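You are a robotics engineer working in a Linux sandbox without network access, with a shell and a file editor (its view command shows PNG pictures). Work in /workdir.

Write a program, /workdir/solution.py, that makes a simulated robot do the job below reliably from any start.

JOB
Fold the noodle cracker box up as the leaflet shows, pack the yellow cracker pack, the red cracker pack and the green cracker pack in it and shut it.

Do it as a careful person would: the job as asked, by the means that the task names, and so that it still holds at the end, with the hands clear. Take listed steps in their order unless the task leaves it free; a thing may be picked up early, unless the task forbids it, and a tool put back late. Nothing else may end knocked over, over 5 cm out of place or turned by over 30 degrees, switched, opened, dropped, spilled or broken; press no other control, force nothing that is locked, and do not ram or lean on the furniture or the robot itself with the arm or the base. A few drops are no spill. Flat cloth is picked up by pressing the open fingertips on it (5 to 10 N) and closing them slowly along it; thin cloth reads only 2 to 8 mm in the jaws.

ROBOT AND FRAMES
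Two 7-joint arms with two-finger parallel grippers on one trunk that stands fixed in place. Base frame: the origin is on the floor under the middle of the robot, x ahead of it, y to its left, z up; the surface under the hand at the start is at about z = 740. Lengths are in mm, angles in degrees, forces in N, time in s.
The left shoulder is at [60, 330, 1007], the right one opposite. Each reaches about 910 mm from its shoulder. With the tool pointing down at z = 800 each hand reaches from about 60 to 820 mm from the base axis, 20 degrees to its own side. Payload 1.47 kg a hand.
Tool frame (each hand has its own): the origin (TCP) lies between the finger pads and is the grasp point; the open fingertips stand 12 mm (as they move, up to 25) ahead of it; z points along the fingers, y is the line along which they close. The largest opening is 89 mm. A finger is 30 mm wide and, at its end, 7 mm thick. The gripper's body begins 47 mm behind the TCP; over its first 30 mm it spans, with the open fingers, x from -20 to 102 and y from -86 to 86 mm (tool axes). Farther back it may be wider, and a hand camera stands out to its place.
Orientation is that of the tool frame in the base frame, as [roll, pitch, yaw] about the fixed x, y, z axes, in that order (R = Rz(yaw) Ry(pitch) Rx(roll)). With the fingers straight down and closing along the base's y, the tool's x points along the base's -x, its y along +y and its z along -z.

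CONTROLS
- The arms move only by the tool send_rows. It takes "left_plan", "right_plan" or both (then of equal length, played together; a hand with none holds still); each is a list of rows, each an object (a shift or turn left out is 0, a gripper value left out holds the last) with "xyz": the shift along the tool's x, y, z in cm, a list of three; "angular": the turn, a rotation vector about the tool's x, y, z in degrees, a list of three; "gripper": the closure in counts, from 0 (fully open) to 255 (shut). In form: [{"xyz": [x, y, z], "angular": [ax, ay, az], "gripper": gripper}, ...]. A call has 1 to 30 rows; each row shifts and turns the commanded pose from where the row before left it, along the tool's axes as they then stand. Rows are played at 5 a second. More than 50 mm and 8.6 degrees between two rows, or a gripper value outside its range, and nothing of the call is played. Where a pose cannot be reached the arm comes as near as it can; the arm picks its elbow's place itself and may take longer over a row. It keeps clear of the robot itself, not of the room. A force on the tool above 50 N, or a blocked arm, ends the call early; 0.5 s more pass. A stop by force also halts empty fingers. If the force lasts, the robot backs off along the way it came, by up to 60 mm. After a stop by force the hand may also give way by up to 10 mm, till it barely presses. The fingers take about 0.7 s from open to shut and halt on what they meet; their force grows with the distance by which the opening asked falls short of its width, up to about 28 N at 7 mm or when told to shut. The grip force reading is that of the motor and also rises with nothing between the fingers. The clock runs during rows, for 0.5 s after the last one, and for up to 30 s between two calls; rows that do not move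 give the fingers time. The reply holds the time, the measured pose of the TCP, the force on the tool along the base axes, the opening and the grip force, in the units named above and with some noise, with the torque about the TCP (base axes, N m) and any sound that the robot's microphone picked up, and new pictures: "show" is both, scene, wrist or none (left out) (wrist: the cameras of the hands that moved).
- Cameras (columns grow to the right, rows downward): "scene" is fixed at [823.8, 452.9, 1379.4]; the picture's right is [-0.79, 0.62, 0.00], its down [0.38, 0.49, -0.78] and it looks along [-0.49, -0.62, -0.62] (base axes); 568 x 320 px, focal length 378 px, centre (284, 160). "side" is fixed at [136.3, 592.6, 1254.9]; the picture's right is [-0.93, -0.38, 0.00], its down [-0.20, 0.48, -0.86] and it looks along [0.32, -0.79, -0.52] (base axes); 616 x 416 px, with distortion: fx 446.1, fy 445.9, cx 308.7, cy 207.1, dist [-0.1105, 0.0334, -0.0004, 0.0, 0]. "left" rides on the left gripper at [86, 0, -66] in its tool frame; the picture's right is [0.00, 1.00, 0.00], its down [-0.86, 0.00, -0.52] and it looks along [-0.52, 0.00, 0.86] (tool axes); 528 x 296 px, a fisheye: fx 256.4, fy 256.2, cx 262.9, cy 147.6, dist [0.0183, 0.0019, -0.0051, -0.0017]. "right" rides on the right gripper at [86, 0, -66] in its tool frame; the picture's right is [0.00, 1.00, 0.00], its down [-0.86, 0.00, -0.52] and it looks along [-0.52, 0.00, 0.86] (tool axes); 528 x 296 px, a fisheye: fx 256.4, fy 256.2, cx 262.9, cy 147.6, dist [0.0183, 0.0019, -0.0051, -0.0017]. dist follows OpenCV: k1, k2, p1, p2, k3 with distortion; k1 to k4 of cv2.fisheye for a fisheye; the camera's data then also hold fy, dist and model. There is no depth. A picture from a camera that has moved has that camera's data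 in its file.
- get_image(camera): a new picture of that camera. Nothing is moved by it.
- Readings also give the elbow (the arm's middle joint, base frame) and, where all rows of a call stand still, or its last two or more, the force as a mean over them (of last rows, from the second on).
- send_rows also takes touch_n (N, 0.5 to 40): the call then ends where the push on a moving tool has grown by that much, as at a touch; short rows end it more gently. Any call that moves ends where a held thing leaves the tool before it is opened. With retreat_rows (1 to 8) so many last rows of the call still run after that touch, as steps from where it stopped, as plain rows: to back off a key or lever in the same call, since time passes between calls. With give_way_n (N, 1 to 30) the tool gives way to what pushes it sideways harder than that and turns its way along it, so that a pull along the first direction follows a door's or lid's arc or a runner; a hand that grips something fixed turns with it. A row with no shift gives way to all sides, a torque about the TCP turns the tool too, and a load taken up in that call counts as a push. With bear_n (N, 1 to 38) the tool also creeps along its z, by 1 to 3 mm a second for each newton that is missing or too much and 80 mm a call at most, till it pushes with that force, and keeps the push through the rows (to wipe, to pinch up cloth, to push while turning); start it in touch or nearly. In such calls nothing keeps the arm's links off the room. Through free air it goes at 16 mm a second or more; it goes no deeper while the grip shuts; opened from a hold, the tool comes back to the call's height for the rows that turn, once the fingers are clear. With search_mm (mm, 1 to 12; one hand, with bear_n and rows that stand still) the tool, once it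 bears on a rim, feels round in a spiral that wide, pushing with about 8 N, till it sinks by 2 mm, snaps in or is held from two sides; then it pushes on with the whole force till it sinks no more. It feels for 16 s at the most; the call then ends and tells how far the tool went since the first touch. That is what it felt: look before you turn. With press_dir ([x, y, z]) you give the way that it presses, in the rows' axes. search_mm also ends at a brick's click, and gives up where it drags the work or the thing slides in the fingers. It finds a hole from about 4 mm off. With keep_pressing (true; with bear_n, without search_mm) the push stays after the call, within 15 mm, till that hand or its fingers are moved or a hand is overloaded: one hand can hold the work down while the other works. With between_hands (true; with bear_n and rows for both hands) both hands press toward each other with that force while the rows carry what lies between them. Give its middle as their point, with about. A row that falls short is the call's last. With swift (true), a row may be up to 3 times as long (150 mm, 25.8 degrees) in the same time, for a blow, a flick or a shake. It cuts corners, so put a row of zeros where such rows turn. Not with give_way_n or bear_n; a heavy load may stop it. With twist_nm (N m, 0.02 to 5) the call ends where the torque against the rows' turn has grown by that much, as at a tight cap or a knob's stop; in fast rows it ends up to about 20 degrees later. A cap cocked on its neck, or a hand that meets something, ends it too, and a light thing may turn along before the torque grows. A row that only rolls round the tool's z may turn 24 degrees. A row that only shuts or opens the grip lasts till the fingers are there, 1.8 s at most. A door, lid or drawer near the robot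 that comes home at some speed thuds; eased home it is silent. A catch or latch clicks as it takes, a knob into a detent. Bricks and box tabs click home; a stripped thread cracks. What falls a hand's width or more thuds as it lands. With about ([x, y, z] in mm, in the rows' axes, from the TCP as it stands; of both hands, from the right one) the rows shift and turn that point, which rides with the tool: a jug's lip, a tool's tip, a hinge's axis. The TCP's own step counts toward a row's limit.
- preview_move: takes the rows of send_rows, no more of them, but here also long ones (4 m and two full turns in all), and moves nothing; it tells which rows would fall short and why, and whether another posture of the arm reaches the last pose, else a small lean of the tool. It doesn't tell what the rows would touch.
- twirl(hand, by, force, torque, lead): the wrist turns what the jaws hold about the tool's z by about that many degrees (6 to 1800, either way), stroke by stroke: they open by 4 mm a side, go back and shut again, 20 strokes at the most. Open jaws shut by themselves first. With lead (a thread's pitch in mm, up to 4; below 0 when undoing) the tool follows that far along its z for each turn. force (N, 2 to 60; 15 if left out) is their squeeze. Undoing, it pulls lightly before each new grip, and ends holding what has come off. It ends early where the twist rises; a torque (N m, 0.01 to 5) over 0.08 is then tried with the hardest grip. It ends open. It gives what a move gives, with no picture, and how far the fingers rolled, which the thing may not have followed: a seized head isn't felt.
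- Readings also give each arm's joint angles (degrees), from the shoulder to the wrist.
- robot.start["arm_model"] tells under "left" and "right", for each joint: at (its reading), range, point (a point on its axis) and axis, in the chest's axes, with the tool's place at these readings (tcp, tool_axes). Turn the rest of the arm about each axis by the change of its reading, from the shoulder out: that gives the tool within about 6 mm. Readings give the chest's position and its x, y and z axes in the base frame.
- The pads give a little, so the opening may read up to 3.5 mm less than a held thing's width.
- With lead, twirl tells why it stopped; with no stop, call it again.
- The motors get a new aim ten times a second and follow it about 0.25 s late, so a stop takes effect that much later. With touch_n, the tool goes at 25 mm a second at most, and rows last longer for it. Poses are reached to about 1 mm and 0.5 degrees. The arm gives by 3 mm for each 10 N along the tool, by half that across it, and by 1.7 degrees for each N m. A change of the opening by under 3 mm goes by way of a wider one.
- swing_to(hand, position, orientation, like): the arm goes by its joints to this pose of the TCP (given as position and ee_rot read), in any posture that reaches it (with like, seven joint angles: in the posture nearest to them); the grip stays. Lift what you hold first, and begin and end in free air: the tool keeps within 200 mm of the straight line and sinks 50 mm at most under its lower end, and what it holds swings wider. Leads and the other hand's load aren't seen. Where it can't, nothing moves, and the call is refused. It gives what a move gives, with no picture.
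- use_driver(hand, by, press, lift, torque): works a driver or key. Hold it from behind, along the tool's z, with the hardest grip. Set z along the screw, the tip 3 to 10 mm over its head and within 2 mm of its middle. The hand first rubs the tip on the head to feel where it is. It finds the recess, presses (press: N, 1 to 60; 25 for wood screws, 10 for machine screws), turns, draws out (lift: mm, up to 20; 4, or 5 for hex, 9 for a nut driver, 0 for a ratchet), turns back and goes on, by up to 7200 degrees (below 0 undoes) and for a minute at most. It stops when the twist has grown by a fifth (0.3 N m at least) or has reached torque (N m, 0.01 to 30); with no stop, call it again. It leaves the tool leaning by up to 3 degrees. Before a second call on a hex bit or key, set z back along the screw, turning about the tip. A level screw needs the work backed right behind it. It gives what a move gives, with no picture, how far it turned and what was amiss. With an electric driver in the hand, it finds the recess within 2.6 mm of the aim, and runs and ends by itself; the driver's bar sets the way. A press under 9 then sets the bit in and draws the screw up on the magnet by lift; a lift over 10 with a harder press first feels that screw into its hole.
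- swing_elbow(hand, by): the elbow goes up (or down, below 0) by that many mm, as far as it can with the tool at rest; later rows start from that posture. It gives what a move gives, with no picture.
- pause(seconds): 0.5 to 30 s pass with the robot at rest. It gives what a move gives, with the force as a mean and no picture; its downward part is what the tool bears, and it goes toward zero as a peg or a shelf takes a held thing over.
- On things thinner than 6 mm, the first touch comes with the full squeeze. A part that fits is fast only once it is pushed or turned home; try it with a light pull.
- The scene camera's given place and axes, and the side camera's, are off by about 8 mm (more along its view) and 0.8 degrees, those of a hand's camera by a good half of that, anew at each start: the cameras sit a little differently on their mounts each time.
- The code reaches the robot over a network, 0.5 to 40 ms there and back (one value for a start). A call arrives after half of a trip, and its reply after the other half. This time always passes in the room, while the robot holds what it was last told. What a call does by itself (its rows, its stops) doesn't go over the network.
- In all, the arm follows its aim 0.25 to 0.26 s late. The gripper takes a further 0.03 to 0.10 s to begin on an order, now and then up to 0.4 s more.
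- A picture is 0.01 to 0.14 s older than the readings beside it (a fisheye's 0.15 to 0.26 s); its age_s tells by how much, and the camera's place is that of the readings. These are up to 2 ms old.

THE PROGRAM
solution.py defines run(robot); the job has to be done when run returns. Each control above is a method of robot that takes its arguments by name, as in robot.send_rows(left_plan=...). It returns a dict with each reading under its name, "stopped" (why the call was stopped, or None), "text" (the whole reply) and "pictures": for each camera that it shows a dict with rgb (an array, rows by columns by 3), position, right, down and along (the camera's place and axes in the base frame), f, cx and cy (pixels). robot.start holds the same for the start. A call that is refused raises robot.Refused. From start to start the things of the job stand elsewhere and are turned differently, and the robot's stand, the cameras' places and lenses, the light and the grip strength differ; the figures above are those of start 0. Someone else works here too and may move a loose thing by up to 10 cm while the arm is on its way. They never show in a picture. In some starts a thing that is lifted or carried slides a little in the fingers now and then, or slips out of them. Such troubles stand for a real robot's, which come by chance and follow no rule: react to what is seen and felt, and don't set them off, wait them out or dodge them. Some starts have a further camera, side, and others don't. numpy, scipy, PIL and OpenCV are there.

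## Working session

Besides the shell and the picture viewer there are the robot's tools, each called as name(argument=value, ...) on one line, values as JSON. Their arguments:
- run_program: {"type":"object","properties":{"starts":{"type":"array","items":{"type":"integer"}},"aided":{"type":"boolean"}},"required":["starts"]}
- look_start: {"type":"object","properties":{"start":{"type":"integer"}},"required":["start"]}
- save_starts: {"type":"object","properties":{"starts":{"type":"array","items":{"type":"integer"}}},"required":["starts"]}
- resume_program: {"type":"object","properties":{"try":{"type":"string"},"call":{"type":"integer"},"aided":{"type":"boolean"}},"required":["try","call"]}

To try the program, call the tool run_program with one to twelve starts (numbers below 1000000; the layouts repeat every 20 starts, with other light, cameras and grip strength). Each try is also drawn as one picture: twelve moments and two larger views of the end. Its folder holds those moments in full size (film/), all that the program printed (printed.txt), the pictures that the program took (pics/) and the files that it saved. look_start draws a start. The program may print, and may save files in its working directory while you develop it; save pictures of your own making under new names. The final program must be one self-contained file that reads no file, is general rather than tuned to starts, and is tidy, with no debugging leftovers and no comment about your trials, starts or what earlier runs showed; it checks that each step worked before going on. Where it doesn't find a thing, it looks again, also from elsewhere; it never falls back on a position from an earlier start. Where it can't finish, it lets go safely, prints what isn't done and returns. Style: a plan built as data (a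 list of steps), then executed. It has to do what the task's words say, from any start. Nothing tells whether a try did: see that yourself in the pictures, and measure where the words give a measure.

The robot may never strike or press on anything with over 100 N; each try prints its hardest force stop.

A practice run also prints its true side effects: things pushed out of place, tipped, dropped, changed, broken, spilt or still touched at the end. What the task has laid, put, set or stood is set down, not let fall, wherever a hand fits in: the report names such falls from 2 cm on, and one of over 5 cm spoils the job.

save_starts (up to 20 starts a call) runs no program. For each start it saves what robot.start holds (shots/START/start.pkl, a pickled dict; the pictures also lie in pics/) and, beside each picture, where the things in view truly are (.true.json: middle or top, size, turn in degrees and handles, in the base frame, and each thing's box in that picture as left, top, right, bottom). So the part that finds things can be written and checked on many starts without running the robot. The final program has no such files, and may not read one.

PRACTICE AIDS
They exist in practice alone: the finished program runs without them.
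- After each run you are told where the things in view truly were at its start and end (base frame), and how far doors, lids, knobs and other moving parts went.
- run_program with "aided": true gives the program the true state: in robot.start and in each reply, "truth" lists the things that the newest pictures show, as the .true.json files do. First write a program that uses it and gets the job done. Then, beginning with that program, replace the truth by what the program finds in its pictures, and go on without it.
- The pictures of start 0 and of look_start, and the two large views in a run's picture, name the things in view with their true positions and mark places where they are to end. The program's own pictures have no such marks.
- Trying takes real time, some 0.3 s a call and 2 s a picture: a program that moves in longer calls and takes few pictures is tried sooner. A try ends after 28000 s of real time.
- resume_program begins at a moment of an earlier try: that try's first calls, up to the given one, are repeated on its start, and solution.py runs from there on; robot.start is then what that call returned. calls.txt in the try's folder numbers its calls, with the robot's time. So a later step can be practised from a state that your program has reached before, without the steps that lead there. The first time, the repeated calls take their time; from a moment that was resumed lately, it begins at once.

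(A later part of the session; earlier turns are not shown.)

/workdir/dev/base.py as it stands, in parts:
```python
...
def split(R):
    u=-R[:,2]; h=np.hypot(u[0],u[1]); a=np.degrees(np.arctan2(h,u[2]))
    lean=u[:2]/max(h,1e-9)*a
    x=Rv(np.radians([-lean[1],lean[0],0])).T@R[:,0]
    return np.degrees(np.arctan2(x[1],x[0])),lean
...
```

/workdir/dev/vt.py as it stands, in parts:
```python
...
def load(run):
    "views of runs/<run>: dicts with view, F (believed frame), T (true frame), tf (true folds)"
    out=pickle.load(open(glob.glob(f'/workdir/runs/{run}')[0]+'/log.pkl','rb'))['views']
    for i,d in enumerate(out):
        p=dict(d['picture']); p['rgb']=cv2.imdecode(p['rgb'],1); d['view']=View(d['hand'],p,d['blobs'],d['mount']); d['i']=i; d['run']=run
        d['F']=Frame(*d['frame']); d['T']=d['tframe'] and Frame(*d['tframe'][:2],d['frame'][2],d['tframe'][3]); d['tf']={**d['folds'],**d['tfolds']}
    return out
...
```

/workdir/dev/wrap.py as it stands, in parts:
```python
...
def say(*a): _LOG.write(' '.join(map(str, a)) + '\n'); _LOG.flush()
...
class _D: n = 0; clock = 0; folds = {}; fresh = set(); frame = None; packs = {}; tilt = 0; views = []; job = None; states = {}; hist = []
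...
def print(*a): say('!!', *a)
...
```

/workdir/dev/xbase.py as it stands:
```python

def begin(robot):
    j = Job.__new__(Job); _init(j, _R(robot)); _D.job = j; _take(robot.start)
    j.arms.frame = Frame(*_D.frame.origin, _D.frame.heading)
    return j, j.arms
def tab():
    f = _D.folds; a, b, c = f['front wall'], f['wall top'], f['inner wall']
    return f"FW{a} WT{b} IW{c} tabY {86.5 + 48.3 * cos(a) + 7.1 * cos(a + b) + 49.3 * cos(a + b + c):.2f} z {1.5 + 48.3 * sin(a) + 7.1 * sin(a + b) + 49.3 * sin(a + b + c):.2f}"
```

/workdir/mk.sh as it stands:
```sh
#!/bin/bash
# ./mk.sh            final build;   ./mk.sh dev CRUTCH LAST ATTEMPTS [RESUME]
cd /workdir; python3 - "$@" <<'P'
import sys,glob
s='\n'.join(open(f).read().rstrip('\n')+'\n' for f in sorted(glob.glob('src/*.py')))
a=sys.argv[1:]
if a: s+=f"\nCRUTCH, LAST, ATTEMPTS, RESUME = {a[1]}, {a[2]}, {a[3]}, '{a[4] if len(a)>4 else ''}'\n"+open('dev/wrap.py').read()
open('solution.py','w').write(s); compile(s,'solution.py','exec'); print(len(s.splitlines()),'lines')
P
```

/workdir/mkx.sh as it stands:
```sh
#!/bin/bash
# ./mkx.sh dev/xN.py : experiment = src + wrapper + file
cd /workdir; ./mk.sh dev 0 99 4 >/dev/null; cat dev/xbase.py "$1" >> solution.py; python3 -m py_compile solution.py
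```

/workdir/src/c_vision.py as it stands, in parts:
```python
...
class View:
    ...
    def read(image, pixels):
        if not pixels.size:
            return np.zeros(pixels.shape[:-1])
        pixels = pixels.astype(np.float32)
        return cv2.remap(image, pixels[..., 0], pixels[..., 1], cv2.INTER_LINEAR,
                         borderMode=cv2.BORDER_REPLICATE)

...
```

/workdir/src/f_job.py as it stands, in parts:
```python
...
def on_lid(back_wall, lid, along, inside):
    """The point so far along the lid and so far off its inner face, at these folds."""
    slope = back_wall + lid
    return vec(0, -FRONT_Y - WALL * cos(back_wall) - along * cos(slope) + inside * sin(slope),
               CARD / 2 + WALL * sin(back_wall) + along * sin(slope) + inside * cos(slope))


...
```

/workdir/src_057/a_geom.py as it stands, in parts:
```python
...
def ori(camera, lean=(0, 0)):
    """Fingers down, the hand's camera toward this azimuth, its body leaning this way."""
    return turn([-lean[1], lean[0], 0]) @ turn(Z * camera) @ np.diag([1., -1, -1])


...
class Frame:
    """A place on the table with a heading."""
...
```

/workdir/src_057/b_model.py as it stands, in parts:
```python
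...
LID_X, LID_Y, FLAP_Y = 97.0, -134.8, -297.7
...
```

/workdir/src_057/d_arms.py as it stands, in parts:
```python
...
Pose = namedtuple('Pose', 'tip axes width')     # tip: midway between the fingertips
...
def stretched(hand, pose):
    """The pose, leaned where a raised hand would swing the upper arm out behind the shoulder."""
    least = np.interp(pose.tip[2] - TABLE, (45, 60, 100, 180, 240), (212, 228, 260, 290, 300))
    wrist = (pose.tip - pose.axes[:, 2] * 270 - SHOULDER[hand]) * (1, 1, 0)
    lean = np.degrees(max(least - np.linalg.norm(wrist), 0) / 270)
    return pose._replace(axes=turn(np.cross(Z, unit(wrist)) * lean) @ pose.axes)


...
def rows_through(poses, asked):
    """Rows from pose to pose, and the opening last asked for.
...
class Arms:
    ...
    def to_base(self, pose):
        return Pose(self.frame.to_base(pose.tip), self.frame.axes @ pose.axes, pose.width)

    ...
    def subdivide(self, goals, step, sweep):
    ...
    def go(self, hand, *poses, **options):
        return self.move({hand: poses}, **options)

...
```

run_program(starts=[46], aided=true)

```text
start 46: the program ran to its end; ended at 88 s after 56 calls; force stops 0; side effects: none; picture: runs/063_start46/film.png
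truly, at the start (base frame, mm): noodle cracker box middle [472.0, -82.0, 741.0], turned 170.0 degrees; yellow cracker pack middle [319.0, 173.0, 750.0], turned 17.0 degrees; noodle cracker box inside top [471.0, -83.0, 743.0], turned 170.0 degrees; red cracker pack middle [379.0, 285.0, 750.0], turned -4.0 degrees; green cracker pack middle [598.0, 301.0, 750.0], turned -51.0 degrees; bamboo slat middle [405.0, 392.0, 756.0], turned 0.0 degrees; bamboo slat middle [405.0, 446.0, 756.0], turned 0.0 degrees; dowel cap middle [550.0, 430.0, 749.0], turned 90.0 degrees; bamboo slat middle [405.0, 500.0, 756.0], turned 0.0 degrees; dowel cap middle [550.0, 485.0, 749.0], turned 90.0 degrees; dowel cap middle [605.0, 430.0, 749.0], turned 90.0 degrees; noodle cracker box back wall middle [452.0, -191.0, 741.0], turned to -0.0 degrees (shut 90.0, open 0.0); bamboo slat middle [405.0, 554.0, 756.0], turned 0.0 degrees; noodle cracker box right side middle [348.0, -59.0, 741.0], turned to 0.0 degrees (shut 90.0, open 0.0); dowel cap middle [605.0, 485.0, 749.0], turned 90.0 degrees; noodle cracker box right back ear middle [329.0, -168.0, 741.0], turned to 0.0 degrees (shut 90.0, open 0.0)
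truly, at the end (base frame, mm): noodle cracker box middle [472.0, -82.0, 741.0], turned 170.0 degrees; yellow cracker pack middle [319.0, 173.0, 750.0], turned 17.0 degrees; noodle cracker box inside top [471.0, -83.0, 743.0], turned 170.0 degrees; red cracker pack middle [379.0, 285.0, 750.0], turned -4.0 degrees; green cracker pack middle [598.0, 301.0, 750.0], turned -51.0 degrees; noodle cracker box right back ear middle [329.0, -168.0, 741.0], turned to 0.0 degrees (shut 90.0, open 0.0); noodle cracker box front wall middle [492.0, 27.0, 741.0], turned to -0.0 degrees (shut 90.0, open 0.0); noodle cracker box wall top middle [496.0, 54.0, 741.0], turned to -0.0 degrees (shut 90.0, open 0.0); noodle cracker box inner wall middle [501.0, 81.0, 741.0], turned to -0.0 degrees (shut 90.0, open 0.0); noodle cracker box right side middle [348.0, -59.0, 741.0], turned to 0.0 degrees (shut 90.0, open 0.0); noodle cracker box right lid wing middle [319.0, -277.0, 741.0], turned to 0.0 degrees (shut 90.0, open 0.0); noodle cracker box back wall middle [452.0, -191.0, 741.0], turned to -0.0 degrees (shut 90.0, open 0.0); noodle cracker box right front ear middle [368.0, 51.0, 741.0], turned to -0.0 degrees (shut 90.0, open 0.0); noodle cracker box lid middle [433.0, -294.0, 741.0], turned to 0.0 degrees (shut 90.0, open 0.0); noodle cracker box left front ear middle [615.0, 6.0, 741.0], turned to -0.0 degrees (shut 90.0, open 0.0); noodle cracker box left side middle [595.0, -104.0, 741.0], turned to 0.0 degrees (shut 90.0, open 0.0)
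truly, parts that move: noodle cracker box back wall turns from 90 (shut) to 0 (open) degrees: -0 at the start, -0 to -0 on the way, -0 at the end; noodle cracker box right side turns from 90 (shut) to 0 (open) degrees: 0 at the start, 0 to 0 on the way, 0 at the end; noodle cracker box right back ear turns from 90 (shut) to 0 (open) degrees: 0 at the start, 0 to 0 on the way, 0 at the end; noodle cracker box front wall turns from 90 (shut) to 0 (open) degrees: -0 at the start, -0 to -0 on the way, -0 at the end; noodle cracker box right front ear turns from 90 (shut) to 0 (open) degrees: -0 at the start, -0 to -0 on the way, -0 at the end; noodle cracker box wall top turns from 90 (shut) to 0 (open) degrees: -0 at the start, -0 to -0 on the way, -0 at the end; noodle cracker box inner wall turns from 90 (shut) to 0 (open) degrees: -0 at the start, -0 to -0 on the way, -0 at the end; noodle cracker box left front ear turns from 90 (shut) to 0 (open) degrees: -0 at the start, -0 to -0 on the way, -0 at the end
```

```bash
cd /workdir && grep -v '^ *[0-9]\+ \+[0-9]\+ ' runs/063_start46/log.txt | cut -c1-120 | head -42; ls runs/057_start46/pics | wc -l; ls runs/057_start46/pics | grep -i '49[0-9]\|48[0-9]' | head
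```

```text
/workdir/runs/063_start46
## case 401 -54 0
   start t9.1 q[ -1 -13  -6 146  -2  48 -10] elbow[  46 -338 1303]
   clear t13.1 q[-11 -22  19 147   9  55  88] elbow[   0 -302 1296]
   look t21.2 q[ 27 -36  -9 162  -7  56 -70] elbow[ -54 -396 1273]
   approach t22.5 q[ 28 -32 -34 170   2  40 -96] elbow[ -34 -408 1282]
   elbow t23.4 q[  21  -30  -24  170   10   40 -101] elbow[ -32 -388 1283]
   approach t24.6 q[  28  -25  -45  166   23   45 -124] elbow[  -6 -407 1288]
   elbow t25.5 q[  20  -23  -36  166   29   47 -128] elbow[   2 -386 1294]
   approach t26.6 q[  30   -6  -42  164   48   42 -147] elbow[  83 -359 1304]
   elbow t26.6 q[  30   -6  -42  164   48   42 -147] elbow[  83 -359 1304]
   pinch t27.7 q[  30   -6  -42  163   46   43 -146] elbow[  82 -359 1302]
   lift t32.8 q[ 27  22  37 117 -34  99 -14] elbow[ 177 -237 1263]
   lid t34.5 q[ 25  21  36 124 -36  96 -14] elbow[ 176 -242 1265]
   back t35.6 q[ 16   1  36 136 -27  78 -27] elbow[  98 -284 1303]
   off t38.2 q[ 19   5  39 129 -26  85 -24] elbow[ 112 -276 1295]
   risen t39.4 q[ 19  -5  38 121 -21  98 -34] elbow[  59 -295 1303]
   lookout t43.7 q[  26  -30    4  140    2   70 -135] elbow[ -32 -369 1289]
## case 401 -54 1
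   start t50.7 q[ -6 -13  -2 146   0  48 -10] elbow[  44 -330 1304]
   clear t54.7 q[-11 -23  20 147   9  55  88] elbow[  -2 -302 1297]
   look t62.2 q[ 27 -36 -10 162  -7  57 -71] elbow[ -49 -398 1273]
   approach t63.5 q[ 28 -33 -33 170   2  40 -96] elbow[ -34 -414 1278]
   elbow t64.5 q[  20  -31  -24  170   10   40 -101] elbow[ -33 -387 1284]
   approach t65.8 q[  28  -25  -45  166   23   46 -124] elbow[  -6 -405 1289]
   elbow t66.8 q[  19  -22  -34  166   30   48 -129] elbow[   3 -383 1292]
   approach t67.9 q[  29   -6  -40  164   48   42 -148] elbow[  86 -358 1303]
   elbow t67.9 q[  29   -6  -40  164   48   42 -148] elbow[  86 -358 1303]
   pinch t69.0 q[  28   -6  -40  163   47   43 -146] elbow[  82 -359 1302]
   lift t70.0 q[  24  -19  -29  168   28   36 -121] elbow[  22 -372 1301]
   lift t71.0 q[  18  -26  -14  169   15   37 -100] elbow[ -16 -368 1291]
   lift t71.9 q[ 16 -29  -2 167   6  41 -84] elbow[ -35 -356 1288]
   lift t72.8 q[ 16 -29  10 163   0  47 -69] elbow[ -34 -347 1290]
   lift t73.7 q[ 15 -24  19 156  -6  54 -58] elbow[ -18 -334 1296]
   lift t74.6 q[ 15 -17  28 148 -13  63 -45] elbow[  11 -318 1303]
   lift t75.5 q[ 15  -6  35 139 -21  73 -34] elbow[  62 -295 1303]
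   lift t76.4 q[ 18   8  39 128 -29  86 -22] elbow[ 124 -275 1294]
   lift t77.3 q[ 26  22  38 117 -34  99 -14] elbow[ 179 -240 1263]
   lid t79.0 q[ 24  21  37 124 -36  96 -13] elbow[ 180 -245 1266]
   back t80.2 q[ 15   1  38 136 -27  78 -27] elbow[ 100 -286 1298]
   off t82.6 q[ 18   4  40 129 -25  85 -24] elbow[ 106 -283 1296]
   risen t83.7 q[ 18  -6  39 121 -21  98 -34] elbow[  56 -296 1302]
174
495_right.json
495_right.png
```

```bash
cd /workdir && python3 - <<'P'
import glob,re
for d in sorted(glob.glob('runs/05[67]_*')):
    L=open(d+'/log.txt').read().split('\n'); on=False; out=[]; sq=0
    for l in L:
        if l.startswith('## '): on=l.split()[1]=='9'
        if not on: continue
        if 'square_side' in l: sq=1
        if 'press_tabs' in l and ' L[' in l and ' R[' in l:
            F=[list(map(float,x.split())) for x in re.findall(r'F\[([^\]]*)\]',l)]
            g=lambda k:(re.search(k+r'[=?](-?\d+)',l) or [0,'?'])[1]
            if not out: head=f"sq{sq} NS{g('NS')} FS{g('FS')} E{g('NFE')}/{g('FFE')} FW{g('FW')}"
            out.append(f"{g('WT')}:{F[1][2]:.0f}"+('*' if 'click' in l else ''))
        if (l.startswith('!!') or ('find_box' in l and out)) and out:
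            k=[i for i,o in enumerate(out) if '*' in o]
            print(d[5:],head,' '.join(out[:(k[0]+1 if k else 9)])); out=[]; sq=0
P
```

```text
056_start21 sq0 NS91 FS91 E90/90 FW91 54:2 58:5 60:15 65:19 81:26*
056_start51 sq1 NS92 FS92 E90/90 FW90 58:1 59:2 60:12 65:18 68:22 69:33 70:35 70:38 70:38
056_start51 sq1 NS92 FS92 E90/90 FW90 60:2 62:6 67:13 68:19 69:23 70:34 71:36 82:36*
057_start113 sq1 NS92 FS91 E90/90 FW90 59:1 60:10 60:13 69:23 70:29 71:34 82:38*
057_start22 sq1 NS92 FS91 E90/90 FW90 59:2 60:10 61:16 66:21 69:27 72:34 83:36*
057_start28 sq1 NS92 FS91 E90/90 FW90 60:3 60:12 64:17 69:23 70:28 72:36 81:41*
057_start36 sq1 NS92 FS91 E90/90 FW91 56:4 58:12 64:17 69:22 70:27 71:39 83:36*
057_start39 sq1 NS91 FS91 E90/90 FW90 60:8 61:16 64:17 80:21 80:34*
057_start41 sq1 NS91 FS91 E90/90 FW90 59:1 60:6 61:15 71:19 81:25*
057_start46 sq1 NS92 FS91 E90/90 FW90 59:2 60:7 60:13 61:16 69:24 71:30 80:34*
057_start49 sq1 NS92 FS91 E90/90 FW90 58:1 59:8 61:14 68:20 70:25 71:35 72:37 72:36 80:40*
057_start51 sq0 NS91 FS91 E90/90 FW90 59:2 60:7 60:12 65:19 81:26*
057_start52 sq1 NS91 FS91 E90/90 FW90 58:3 59:10 61:13 73:19 80:23*
057_start54 sq1 NS92 FS92 E90/90 FW91 58:0 59:6 60:10 60:15 66:19 68:25 70:36 70:34 70:36
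057_start54 sq0 NS92 FS92 E90/90 FW90 60:2 61:5 65:10 68:16 69:27 70:32 71:35 71:36 71:40
057_start54 sq0 NS92 FS92 E90/90 FW90 60:1 61:5 65:11 67:13 69:22 70:27 82:33*
057_start55 sq1 NS92 FS91 E90/90 FW90 59:4 60:11 61:15 69:24 70:29 78:33 82:40*
```

```bash
cd /workdir && python3 - <<'P'
import glob,re
for d in ['runs/057_start54','runs/057_start51','runs/057_start39','runs/057_start46','runs/057_start49','runs/056_start51']:
    L=open(d+'/log.txt').read().split('\n'); on=False; out=[]; last=None
    for l in L:
        if l.startswith('## '): on=l.split()[1] in ('7','8','9')
        if not on: continue
        if l.startswith('!!'): break
        if 'NS' not in l or l.startswith('  V'): continue
        g=lambda k:(re.search(k+r'[=?](-?\d+)',l) or [0,'0'])[1]
        w=l.split()[2] if not l.startswith('##') else '##'+l.split()[1]
        cur=(g('NS'),g('FS'))
        if cur!=last or w.startswith('##'): out.append(f"{w.replace(':','').replace('square_side','sq').replace('roll_inner_','roll')}:{cur[0]}/{cur[1]}(FW{g('FW')},WT{g('WT')})")
        last=cur
    print(d[5:],' '.join(out)); print()
P
grep -n "def roll_inner_wall" -A22 runs/057_start54/solution.py | cut -c1-60 | sed -n '8,23p'
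```

```text
057_start54 ##7:89/92(FW0,WT0) ##8:89/92(FW1,WT1) ##9:89/92(FW23,WT1) sq1351:92/92(FW23,WT1)

057_start51 ##7:91/90(FW0,WT0) ##8:91/90(FW1,WT2) ##9:91/90(FW24,WT1) roll1371:91/91(FW91,WT46)

057_start39 ##7:86/90(FW0,WT0) ##8:86/90(FW1,WT2) ##9:86/90(FW25,WT1) sq1351:91/90(FW25,WT1) roll1371:91/91(FW91,WT53)

057_start46 ##7:88/90(FW0,WT0) ##8:88/90(FW1,WT1) ##9:88/90(FW25,WT0) sq1351:92/90(FW25,WT0) roll1371:92/91(FW91,WT46)

057_start49 ##7:88/90(FW0,WT0) ##8:88/90(FW1,WT1) ##9:88/90(FW26,WT0) sq1351:92/90(FW26,WT0) roll1371:92/91(FW91,WT48)

056_start51 ##7:88/88(FW0,WT0) ##8:88/88(FW1,WT1) ##9:88/88(FW24,WT0) sq1331:92/88(FW24,WT0) sq1331:92/92(FW24,WT0)

1361-        way = [front_pad(FRONT_Y + radius * cos(t), rad
1362-               for t in (28, 36, 44, 52) if t > angle]
1363-        arms.go('left', *way, front_pad(min(108, behind
1364-                front_pad(91.5, 36, 52, 70), step=8)
1365-        for height, lean, width in ((36.3, 49, 46.5), (
1366-                                    (31, 6, 30.9), (26,
1367-            arms.go('left', front_pad(89, height, lean,
1368-            check(arms.force('left')[2] < 22, 'the inne
1369-        arms.go('left', front_pad(89, 16, 0, 10), front
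1370-        for height in (11, 10, 9, 8):
1371-            arms.go('left', front_pad(83, height, 0, 0)
1372-            if arms.width('left') < 13:
1373-                return
1374-        raise Trouble('the inner wall does not close on
1375-
1376-    def press_tabs_home(self):
```

```bash
cd /workdir && cat > dev/x3.py <<'E'

def run(robot):
    j, arms = begin(robot)
    arms.frame = Frame(401.2, -54.5, 740, 4.1)
    def q(tag):
        r = arms.reply; say(f"   {tag} t{_D.clock:.1f} q{np.round(r['right_joint angles']).astype(int)} elbow{np.round(r['right_elbow']).astype(int)} L{np.round(r['left_joint angles']).astype(int)}{np.round(r['left_elbow']).astype(int)}")
    q('start')
    def pose(back_wall, lid, width):
        tip = on_lid(back_wall, lid, 75, 16) - X * (LID_X + 8 * (width > 50))
        return Pose(tip, ori(90, (0, back_wall + lid - 35)), width)
    arms.aim['right'] = arms.aim['right']._replace(width=0); arms.asked['right'] = 0
    way = [pose(angle, 0, 0) for angle in range(10, 91, 10)]
    goals = arms.subdivide([{'right': arms.to_base(p)} for p in way], 12, 8)
    rows, _ = rows_through([arms.aim['right']] + [g['right'] for g in goals], 0)
    say(robot.preview_move(right_plan=rows)['text'][:600])
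    try:
        for p in way: arms.go('right', p, step=12); q('lift')
    except Trouble as t:
        say('!!', t); q('trouble')
E
./mkx.sh dev/x3.py
```

```text
(no output)
```

resume_program(try="057_start46", call=502, aided=true)

```text
start 46: the program ran to its end; ended at 690 s after 10 calls; force stops 0; side effects: gift box front is still touched; gift box inner is still touched; gift box right dust is still touched; picture: runs/064_start46/film.png
truly, at the start (base frame, mm): noodle cracker box middle [472.0, -82.0, 741.0], turned 170.0 degrees; yellow cracker pack middle [319.0, 173.0, 750.0], turned 17.0 degrees; noodle cracker box inside top [471.0, -83.0, 743.0], turned 170.0 degrees; red cracker pack middle [379.0, 285.0, 750.0], turned -4.0 degrees; green cracker pack middle [598.0, 301.0, 750.0], turned -51.0 degrees; bamboo slat middle [405.0, 392.0, 756.0], turned 0.0 degrees; bamboo slat middle [405.0, 446.0, 756.0], turned 0.0 degrees; dowel cap middle [550.0, 430.0, 749.0], turned 90.0 degrees; bamboo slat middle [405.0, 500.0, 756.0], turned 0.0 degrees; dowel cap middle [550.0, 485.0, 749.0], turned 90.0 degrees; dowel cap middle [605.0, 430.0, 749.0], turned 90.0 degrees; noodle cracker box back wall middle [452.0, -191.0, 741.0], turned to -0.0 degrees (shut 90.0, open 0.0); bamboo slat middle [405.0, 554.0, 756.0], turned 0.0 degrees; noodle cracker box right side middle [348.0, -59.0, 741.0], turned to 0.0 degrees (shut 90.0, open 0.0); dowel cap middle [605.0, 485.0, 749.0], turned 90.0 degrees; noodle cracker box right back ear middle [329.0, -168.0, 741.0], turned to 0.0 degrees (shut 90.0, open 0.0)
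truly, at the end (base frame, mm): noodle cracker box middle [400.0, -52.0, 743.0], turned -175.0 degrees; yellow cracker pack middle [319.0, 173.0, 750.0], turned 17.0 degrees; noodle cracker box inside top [400.0, -54.0, 744.0], turned -175.0 degrees; red cracker pack middle [379.0, 285.0, 750.0], turned -4.0 degrees; green cracker pack middle [598.0, 301.0, 750.0], turned -51.0 degrees; noodle cracker box right lid wing middle [310.0, -131.0, 876.0], turned to 91.1 degrees (shut 90.0, open 0.0); noodle cracker box left front ear middle [465.0, 37.0, 765.0], turned to 89.7 degrees (shut 90.0, open 0.0); noodle cracker box wall top middle [394.0, 31.0, 791.0], turned to 78.8 degrees (shut 90.0, open 0.0); noodle cracker box inner wall middle [394.0, 27.0, 768.0], turned to 101.6 degrees (shut 90.0, open 0.0); noodle cracker box front wall middle [393.0, 34.0, 767.0], turned to 90.1 degrees (shut 90.0, open 0.0); noodle cracker box left side middle [501.0, -44.0, 766.0], turned to 91.0 degrees (shut 90.0, open 0.0); noodle cracker box lid middle [408.0, -142.0, 873.0], turned to 5.5 degrees (shut 90.0, open 0.0); noodle cracker box right back ear middle [333.0, -142.0, 767.0], turned to 89.4 degrees (shut 90.0, open 0.0); noodle cracker box right side middle [300.0, -60.0, 768.0], turned to 91.4 degrees (shut 90.0, open 0.0); noodle cracker box lid flap middle [407.0, -122.0, 951.0], turned to 98.8 degrees (shut 90.0, open 0.0); noodle cracker box right front ear middle [322.0, 25.0, 766.0], turned to 89.7 degrees (shut 90.0, open 0.0)
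truly, parts that move: noodle cracker box back wall turns from 90 (shut) to 0 (open) degrees: -0 at the start, -1.3 to 61.8 on the way, 61.8 at the end; noodle cracker box right side turns from 90 (shut) to 0 (open) degrees: 0 at the start, -0.1 to 156.3 on the way, 91.4 at the end; noodle cracker box right back ear turns from 90 (shut) to 0 (open) degrees: 0 at the start, -64.1 to 163.8 on the way, 89.4 at the end; noodle cracker box front wall turns from 90 (shut) to 0 (open) degrees: -0 at the start, -0.1 to 90.7 on the way, 90.1 at the end; noodle cracker box left side turns from 90 (shut) to 0 (open) degrees: 0 at the start, 0 to 158.7 on the way, 91 at the end; noodle cracker box left back ear turns from 90 (shut) to 0 (open) degrees: 0 at the start, -71.4 to 164 on the way, 86.6 at the end; noodle cracker box wall top turns from 90 (shut) to 0 (open) degrees: -0 at the start, -0.2 to 85.4 on the way, 78.8 at the end; noodle cracker box right front ear turns from 90 (shut) to 0 (open) degrees: -0 at the start, -64.1 to 166.7 on the way, 89.7 at the end
```

```bash
cd /workdir && grep -v '^ *[0-9]\+ \+[0-9]\+ ' runs/064_start46/log.txt | cut -c1-700 | head -42; tail -3 runs/064_start46/log.txt | cut -c1-400
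```

```text
   start t681.0 q[  34   -7  -46  163   46   42 -146] elbow[  83 -362 1302] L[ 54  38 -27  99  31  72  16][ 207  172 1208]
every row is in reach
   lift t682.2 q[  27  -20  -33  168   25   35 -119] elbow[  20 -381 1300] L[ 53  38 -27  99  31  72  16][ 207  172 1208]
   lift t683.1 q[ 21 -26 -18 169  12  37 -99] elbow[ -14 -373 1294] L[ 53  38 -27  99  31  72  16][ 207  172 1208]
   lift t684.5 q[ 19 -29  -5 167   4  41 -82] elbow[ -26 -364 1288] L[ 53  38 -27 100  31  72  16][ 207  174 1211]
   lift t685.4 q[ 19 -28   6 162  -2  47 -68] elbow[ -30 -356 1287] L[ 53  38 -27  99  31  72  16][ 209  172 1210]
   lift t686.3 q[ 18 -23  16 156  -8  55 -56] elbow[ -11 -338 1300] L[ 53  38 -27  99  31  72  16][ 209  172 1210]
   lift t687.2 q[ 19 -16  24 148 -15  64 -44] elbow[  19 -319 1304] L[ 53  38 -27  99  31  72  16][ 209  172 1210]
   lift t688.1 q[ 19  -5  31 139 -22  74 -33] elbow[  70 -299 1303] L[ 53  38 -27  99  31  72  16][ 207  172 1211]
   lift t689.0 q[ 23   8  34 128 -29  86 -22] elbow[ 128 -271 1290] L[ 53  38 -27  99  31  72  16][ 207  172 1211]
   lift t690.2 q[ 34  21  29 117 -32  98 -16] elbow[ 166 -227 1267] L[ 54  38 -27  99  31  72  16][ 208  167 1213]
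   lift t689.0 q[ 23   8  34 128 -29  86 -22] elbow[ 128 -271 1290] L[ 53  38 -27  99  31  72  16][ 207  172 1211]
  9  690 run:1874         R[-96.2 -72.6 122.6] F[-1.8 -2.6 -1.1] w3 box[-1.1  1.6]1/1 NS=91 FS=91 NFE=90 FFE=90 FW=90 WT=79 IW=102 NBE=89 BW?62 LID=6 NW=91 FL=99
   lift t690.2 q[ 34  21  29 117 -32  98 -16] elbow[ 166 -227 1267] L[ 54  38 -27  99  31  72  16][ 208  167 1213]
```

```bash
cd /workdir && sed -i "s/        for p in way: arms.go('right', p, step=12); q('lift')/        arms.go('right', *way, step=12, settle=5); q('lift')/" dev/x3.py && sed -i "s/say('!!', t); q('trouble')/say('!!', t, arms.reply['text'][:900]); q('trouble')/" dev/x3.py && ./mkx.sh dev/x3.py
```

```text
(no output)
```

resume_program(try="057_start46", call=502, aided=true)

```text
start 46: the program ran to its end; ended at 687 s after 2 calls; force stops 0; side effects: gift box front is still touched; gift box inner is still touched; gift box right dust is still touched; picture: runs/065_start46/film.png
truly, at the start (base frame, mm): noodle cracker box middle [472.0, -82.0, 741.0], turned 170.0 degrees; yellow cracker pack middle [319.0, 173.0, 750.0], turned 17.0 degrees; noodle cracker box inside top [471.0, -83.0, 743.0], turned 170.0 degrees; red cracker pack middle [379.0, 285.0, 750.0], turned -4.0 degrees; green cracker pack middle [598.0, 301.0, 750.0], turned -51.0 degrees; bamboo slat middle [405.0, 392.0, 756.0], turned 0.0 degrees; bamboo slat middle [405.0, 446.0, 756.0], turned 0.0 degrees; dowel cap middle [550.0, 430.0, 749.0], turned 90.0 degrees; bamboo slat middle [405.0, 500.0, 756.0], turned 0.0 degrees; dowel cap middle [550.0, 485.0, 749.0], turned 90.0 degrees; dowel cap middle [605.0, 430.0, 749.0], turned 90.0 degrees; noodle cracker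 box back wall middle [452.0, -191.0, 741.0], turned to -0.0 degrees (shut 90.0, open 0.0); bamboo slat middle [405.0, 554.0, 756.0], turned 0.0 degrees; noodle cracker box right side middle [348.0, -59.0, 741.0], turned to 0.0 degrees (shut 90.0, open 0.0); dowel cap middle [605.0, 485.0, 749.0], turned 90.0 degrees; noodle cracker box right back ear middle [329.0, -168.0, 741.0], turned to 0.0 degrees (shut 90.0, open 0.0)
truly, at the end (base frame, mm): noodle cracker box middle [400.0, -52.0, 743.0], turned -175.0 degrees; yellow cracker pack middle [319.0, 173.0, 750.0], turned 17.0 degrees; noodle cracker box inside top [400.0, -53.0, 745.0], turned -175.0 degrees; red cracker pack middle [379.0, 285.0, 750.0], turned -4.0 degrees; green cracker pack middle [598.0, 301.0, 750.0], turned -51.0 degrees; noodle cracker box right lid wing middle [311.0, -130.0, 878.0], turned to 91.1 degrees (shut 90.0, open 0.0); noodle cracker box left front ear middle [465.0, 38.0, 765.0], turned to 89.9 degrees (shut 90.0, open 0.0); noodle cracker box wall top middle [394.0, 32.0, 791.0], turned to 78.8 degrees (shut 90.0, open 0.0); noodle cracker box inner wall middle [394.0, 28.0, 768.0], turned to 101.5 degrees (shut 90.0, open 0.0); noodle cracker box front wall middle [393.0, 35.0, 766.0], turned to 90.5 degrees (shut 90.0, open 0.0); noodle cracker box left side middle [501.0, -43.0, 767.0], turned to 91.0 degrees (shut 90.0, open 0.0); noodle cracker box lid middle [408.0, -141.0, 874.0], turned to 5.3 degrees (shut 90.0, open 0.0); noodle cracker box right back ear middle [333.0, -140.0, 769.0], turned to 89.4 degrees (shut 90.0, open 0.0); noodle cracker box right side middle [300.0, -59.0, 768.0], turned to 91.3 degrees (shut 90.0, open 0.0); noodle cracker box lid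 flap middle [407.0, -121.0, 952.0], turned to 98.8 degrees (shut 90.0, open 0.0); noodle cracker box back wall middle [407.0, -140.0, 769.0], turned to 84.4 degrees (shut 90.0, open 0.0)
truly, parts that move: noodle cracker box back wall turns from 90 (shut) to 0 (open) degrees: -0 at the start, -0 to 84.4 on the way, 84.4 at the end; noodle cracker box right side turns from 90 (shut) to 0 (open) degrees: 0 at the start, 0 to 91.3 on the way, 91.3 at the end; noodle cracker box right back ear turns from 90 (shut) to 0 (open) degrees: 0 at the start, 0 to 89.4 on the way, 89.4 at the end; noodle cracker box right lid wing turns from 90 (shut) to 0 (open) degrees: 89.8 at the start, 89.8 to 91.1 on the way, 91.1 at the end; noodle cracker box left front ear turns from 90 (shut) to 0 (open) degrees: 89.6 at the start, 89.6 to 89.9 on the way, 89.9 at the end; noodle cracker box wall top turns from 90 (shut) to 0 (open) degrees: 79 at the start, 78.8 to 79 on the way, 78.8 at the end; noodle cracker box inner wall turns from 90 (shut) to 0 (open) degrees: 101.3 at the start, 101.3 to 101.5 on the way, 101.5 at the end; noodle cracker box front wall turns from 90 (shut) to 0 (open) degrees: 89.7 at the start, 89.7 to 90.5 on the way, 90.5 at the end
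```

```bash
cd /workdir && grep -v '^ *[0-9]\+ \+[0-9]\+ ' runs/065_start46/log.txt | cut -c1-600 | head -22
```

```text
   start t681.0 q[  34   -7  -46  163   46   42 -146] elbow[  83 -362 1302] L[ 54  38 -27  99  31  72  16][ 207  172 1208]
every row is in reach
   lift t686.6 q[ 35  20  28 117 -32  98 -16] elbow[ 165 -225 1266] L[ 53  38 -27  99  31  72  16][ 209  172 1210]
```

```bash
cd /workdir && python3 - <<'P'
import pickle
v=pickle.load(open('runs/057_start46/log.pkl','rb'))['views'][50]
print(v['frame'], v['folds']['back wall'], v['folds']['lid'])
s=open('dev/x3.py').read()
s=s.replace("Frame(401.2, -54.5, 740, 4.1)","Frame(*%r)"%(tuple(map(float,v['frame'])),))
s=s.replace("arms.aim['right'] = arms.aim['right']._replace(width=0)","arms.aim['right'] = stretched('right', arms.to_base(pose(0, 0, 0)))")
s=s.replace("    say(robot.preview_move(right_plan=rows)['text'][:600])\n","")
open('dev/x3.py','w').write(s)
P
./mkx.sh dev/x3.py
```

```text
(np.float64(400.20437504991855), np.float64(-52.99900709712904), np.float64(740.0), np.float64(4.062908327280281)) 0.0 0.0
```

resume_program(try="057_start46", call=502, aided=true)

```text
start 46: the program ran to its end; ended at 684 s after 1 calls; force stops 0; side effects: gift box front is still touched; gift box inner is still touched; gift box right dust is still touched; picture: runs/066_start46/film.png
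truly, at the start (base frame, mm): noodle cracker box middle [472.0, -82.0, 741.0], turned 170.0 degrees; yellow cracker pack middle [319.0, 173.0, 750.0], turned 17.0 degrees; noodle cracker box inside top [471.0, -83.0, 743.0], turned 170.0 degrees; red cracker pack middle [379.0, 285.0, 750.0], turned -4.0 degrees; green cracker pack middle [598.0, 301.0, 750.0], turned -51.0 degrees; bamboo slat middle [405.0, 392.0, 756.0], turned 0.0 degrees; bamboo slat middle [405.0, 446.0, 756.0], turned 0.0 degrees; dowel cap middle [550.0, 430.0, 749.0], turned 90.0 degrees; bamboo slat middle [405.0, 500.0, 756.0], turned 0.0 degrees; dowel cap middle [550.0, 485.0, 749.0], turned 90.0 degrees; dowel cap middle [605.0, 430.0, 749.0], turned 90.0 degrees; noodle cracker box back wall middle [452.0, -191.0, 741.0], turned to -0.0 degrees (shut 90.0, open 0.0); bamboo slat middle [405.0, 554.0, 756.0], turned 0.0 degrees; noodle cracker box right side middle [348.0, -59.0, 741.0], turned to 0.0 degrees (shut 90.0, open 0.0); dowel cap middle [605.0, 485.0, 749.0], turned 90.0 degrees; noodle cracker box right back ear middle [329.0, -168.0, 741.0], turned to 0.0 degrees (shut 90.0, open 0.0)
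truly, at the end (base frame, mm): noodle cracker box middle [398.0, -55.0, 742.0], turned -175.0 degrees; yellow cracker pack middle [319.0, 173.0, 750.0], turned 17.0 degrees; noodle cracker box inside top [398.0, -57.0, 743.0], turned -175.0 degrees; red cracker pack middle [379.0, 285.0, 750.0], turned -4.0 degrees; green cracker pack middle [598.0, 301.0, 750.0], turned -51.0 degrees; noodle cracker box right lid wing middle [320.0, -282.0, 760.0], turned to 89.5 degrees (shut 90.0, open 0.0); noodle cracker box left front ear middle [463.0, 34.0, 765.0], turned to 89.6 degrees (shut 90.0, open 0.0); noodle cracker box wall top middle [391.0, 28.0, 790.0], turned to 79.0 degrees (shut 90.0, open 0.0); noodle cracker box inner wall middle [391.0, 25.0, 767.0], turned to 101.4 degrees (shut 90.0, open 0.0); noodle cracker box front wall middle [391.0, 31.0, 766.0], turned to 89.7 degrees (shut 90.0, open 0.0); noodle cracker box left side middle [499.0, -47.0, 766.0], turned to 91.0 degrees (shut 90.0, open 0.0); noodle cracker box lid middle [416.0, -271.0, 742.0], turned to -0.1 degrees (shut 90.0, open 0.0); noodle cracker box lid flap middle [423.0, -349.0, 761.0], turned to 98.8 degrees (shut 90.0, open 0.0); noodle cracker box right front ear middle [320.0, 22.0, 765.0], turned to 89.6 degrees (shut 90.0, open 0.0); noodle cracker box right back ear middle [331.0, -146.0, 765.0], turned to 86.6 degrees (shut 90.0, open 0.0); noodle cracker box back wall middle [407.0, -166.0, 742.0], turned to 0.1 degrees (shut 90.0, open 0.0)
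truly, parts that move: noodle cracker box back wall turns from 90 (shut) to 0 (open) degrees: -0 at the start, -0 to 0.1 on the way, 0.1 at the end; noodle cracker box right side turns from 90 (shut) to 0 (open) degrees: 0 at the start, 0 to 0 on the way, 0 at the end; noodle cracker box right back ear turns from 90 (shut) to 0 (open) degrees: 0 at the start, 0 to 86.6 on the way, 86.6 at the end; noodle cracker box right lid wing turns from 90 (shut) to 0 (open) degrees: 89.8 at the start, 89.5 to 89.8 on the way, 89.5 at the end; noodle cracker box left front ear turns from 90 (shut) to 0 (open) degrees: 89.6 at the start, 89.6 to 89.6 on the way, 89.6 at the end; noodle cracker box wall top turns from 90 (shut) to 0 (open) degrees: 79 at the start, 79 to 79 on the way, 79 at the end; noodle cracker box inner wall turns from 90 (shut) to 0 (open) degrees: 101.3 at the start, 101.3 to 101.4 on the way, 101.4 at the end; noodle cracker box front wall turns from 90 (shut) to 0 (open) degrees: 89.7 at the start, 89.7 to 89.7 on the way, 89.7 at the end
```

```bash
cd /workdir && grep -v '^ *[0-9]\+ \+[0-9]\+ ' runs/066_start46/log.txt | cut -c1-500 | head -22
```

```text
   start t681.0 q[  34   -7  -46  163   46   42 -146] elbow[  83 -362 1302] L[ 54  38 -27  99  31  72  16][ 207  172 1208]
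!! stopped in row 1 (right hand): the arm was blocked (forearm on something outside); the commanded pose is now the measured one clock: 683.7
left_position: [452.8, 32.9, 780.3]
left_ee_rot: [-179.9, 25.3, 4.5]
left_wrist_force: [0.5, 0.5, -0.3]
left_torque: [0.02, 0.0, 0.07]
left_grip_width: 9.3
left_grip_force: 6.2
left_joint angles: [53.5, 37.8, -27.1, 99.4, 31.1, 72.3, 16.3]
left_elbow: [207.3, 172.1, 1208.2]
right_position: [319.5, -281.8, 777.9]
right_ee_rot: [179.7, -34.8, 95.0]
right_wrist_force: [-0.4, 0.0, 0.0]
right_torque: [-0.09, -0.1, 0.0]
right_grip_width: 3.3
right_grip_force: 25.3
right_joint angles: [62.8, -27.7, -83.0, 165.7, 9.4, 31.7, -119.5]
right_elbow: [49.4, -468.5, 1269.9]
right joints allow a turn about the tool's z of: [320.0, -110.0]
the right forearm leant on something, up to 35 N
chest position: [0.1, 0.2, 1007.0]
chest axes: [[1.0, 0.0, 0.0], [0.0, 1.0, -0.0001], [0.0, 0.0001, 1.0]]
```

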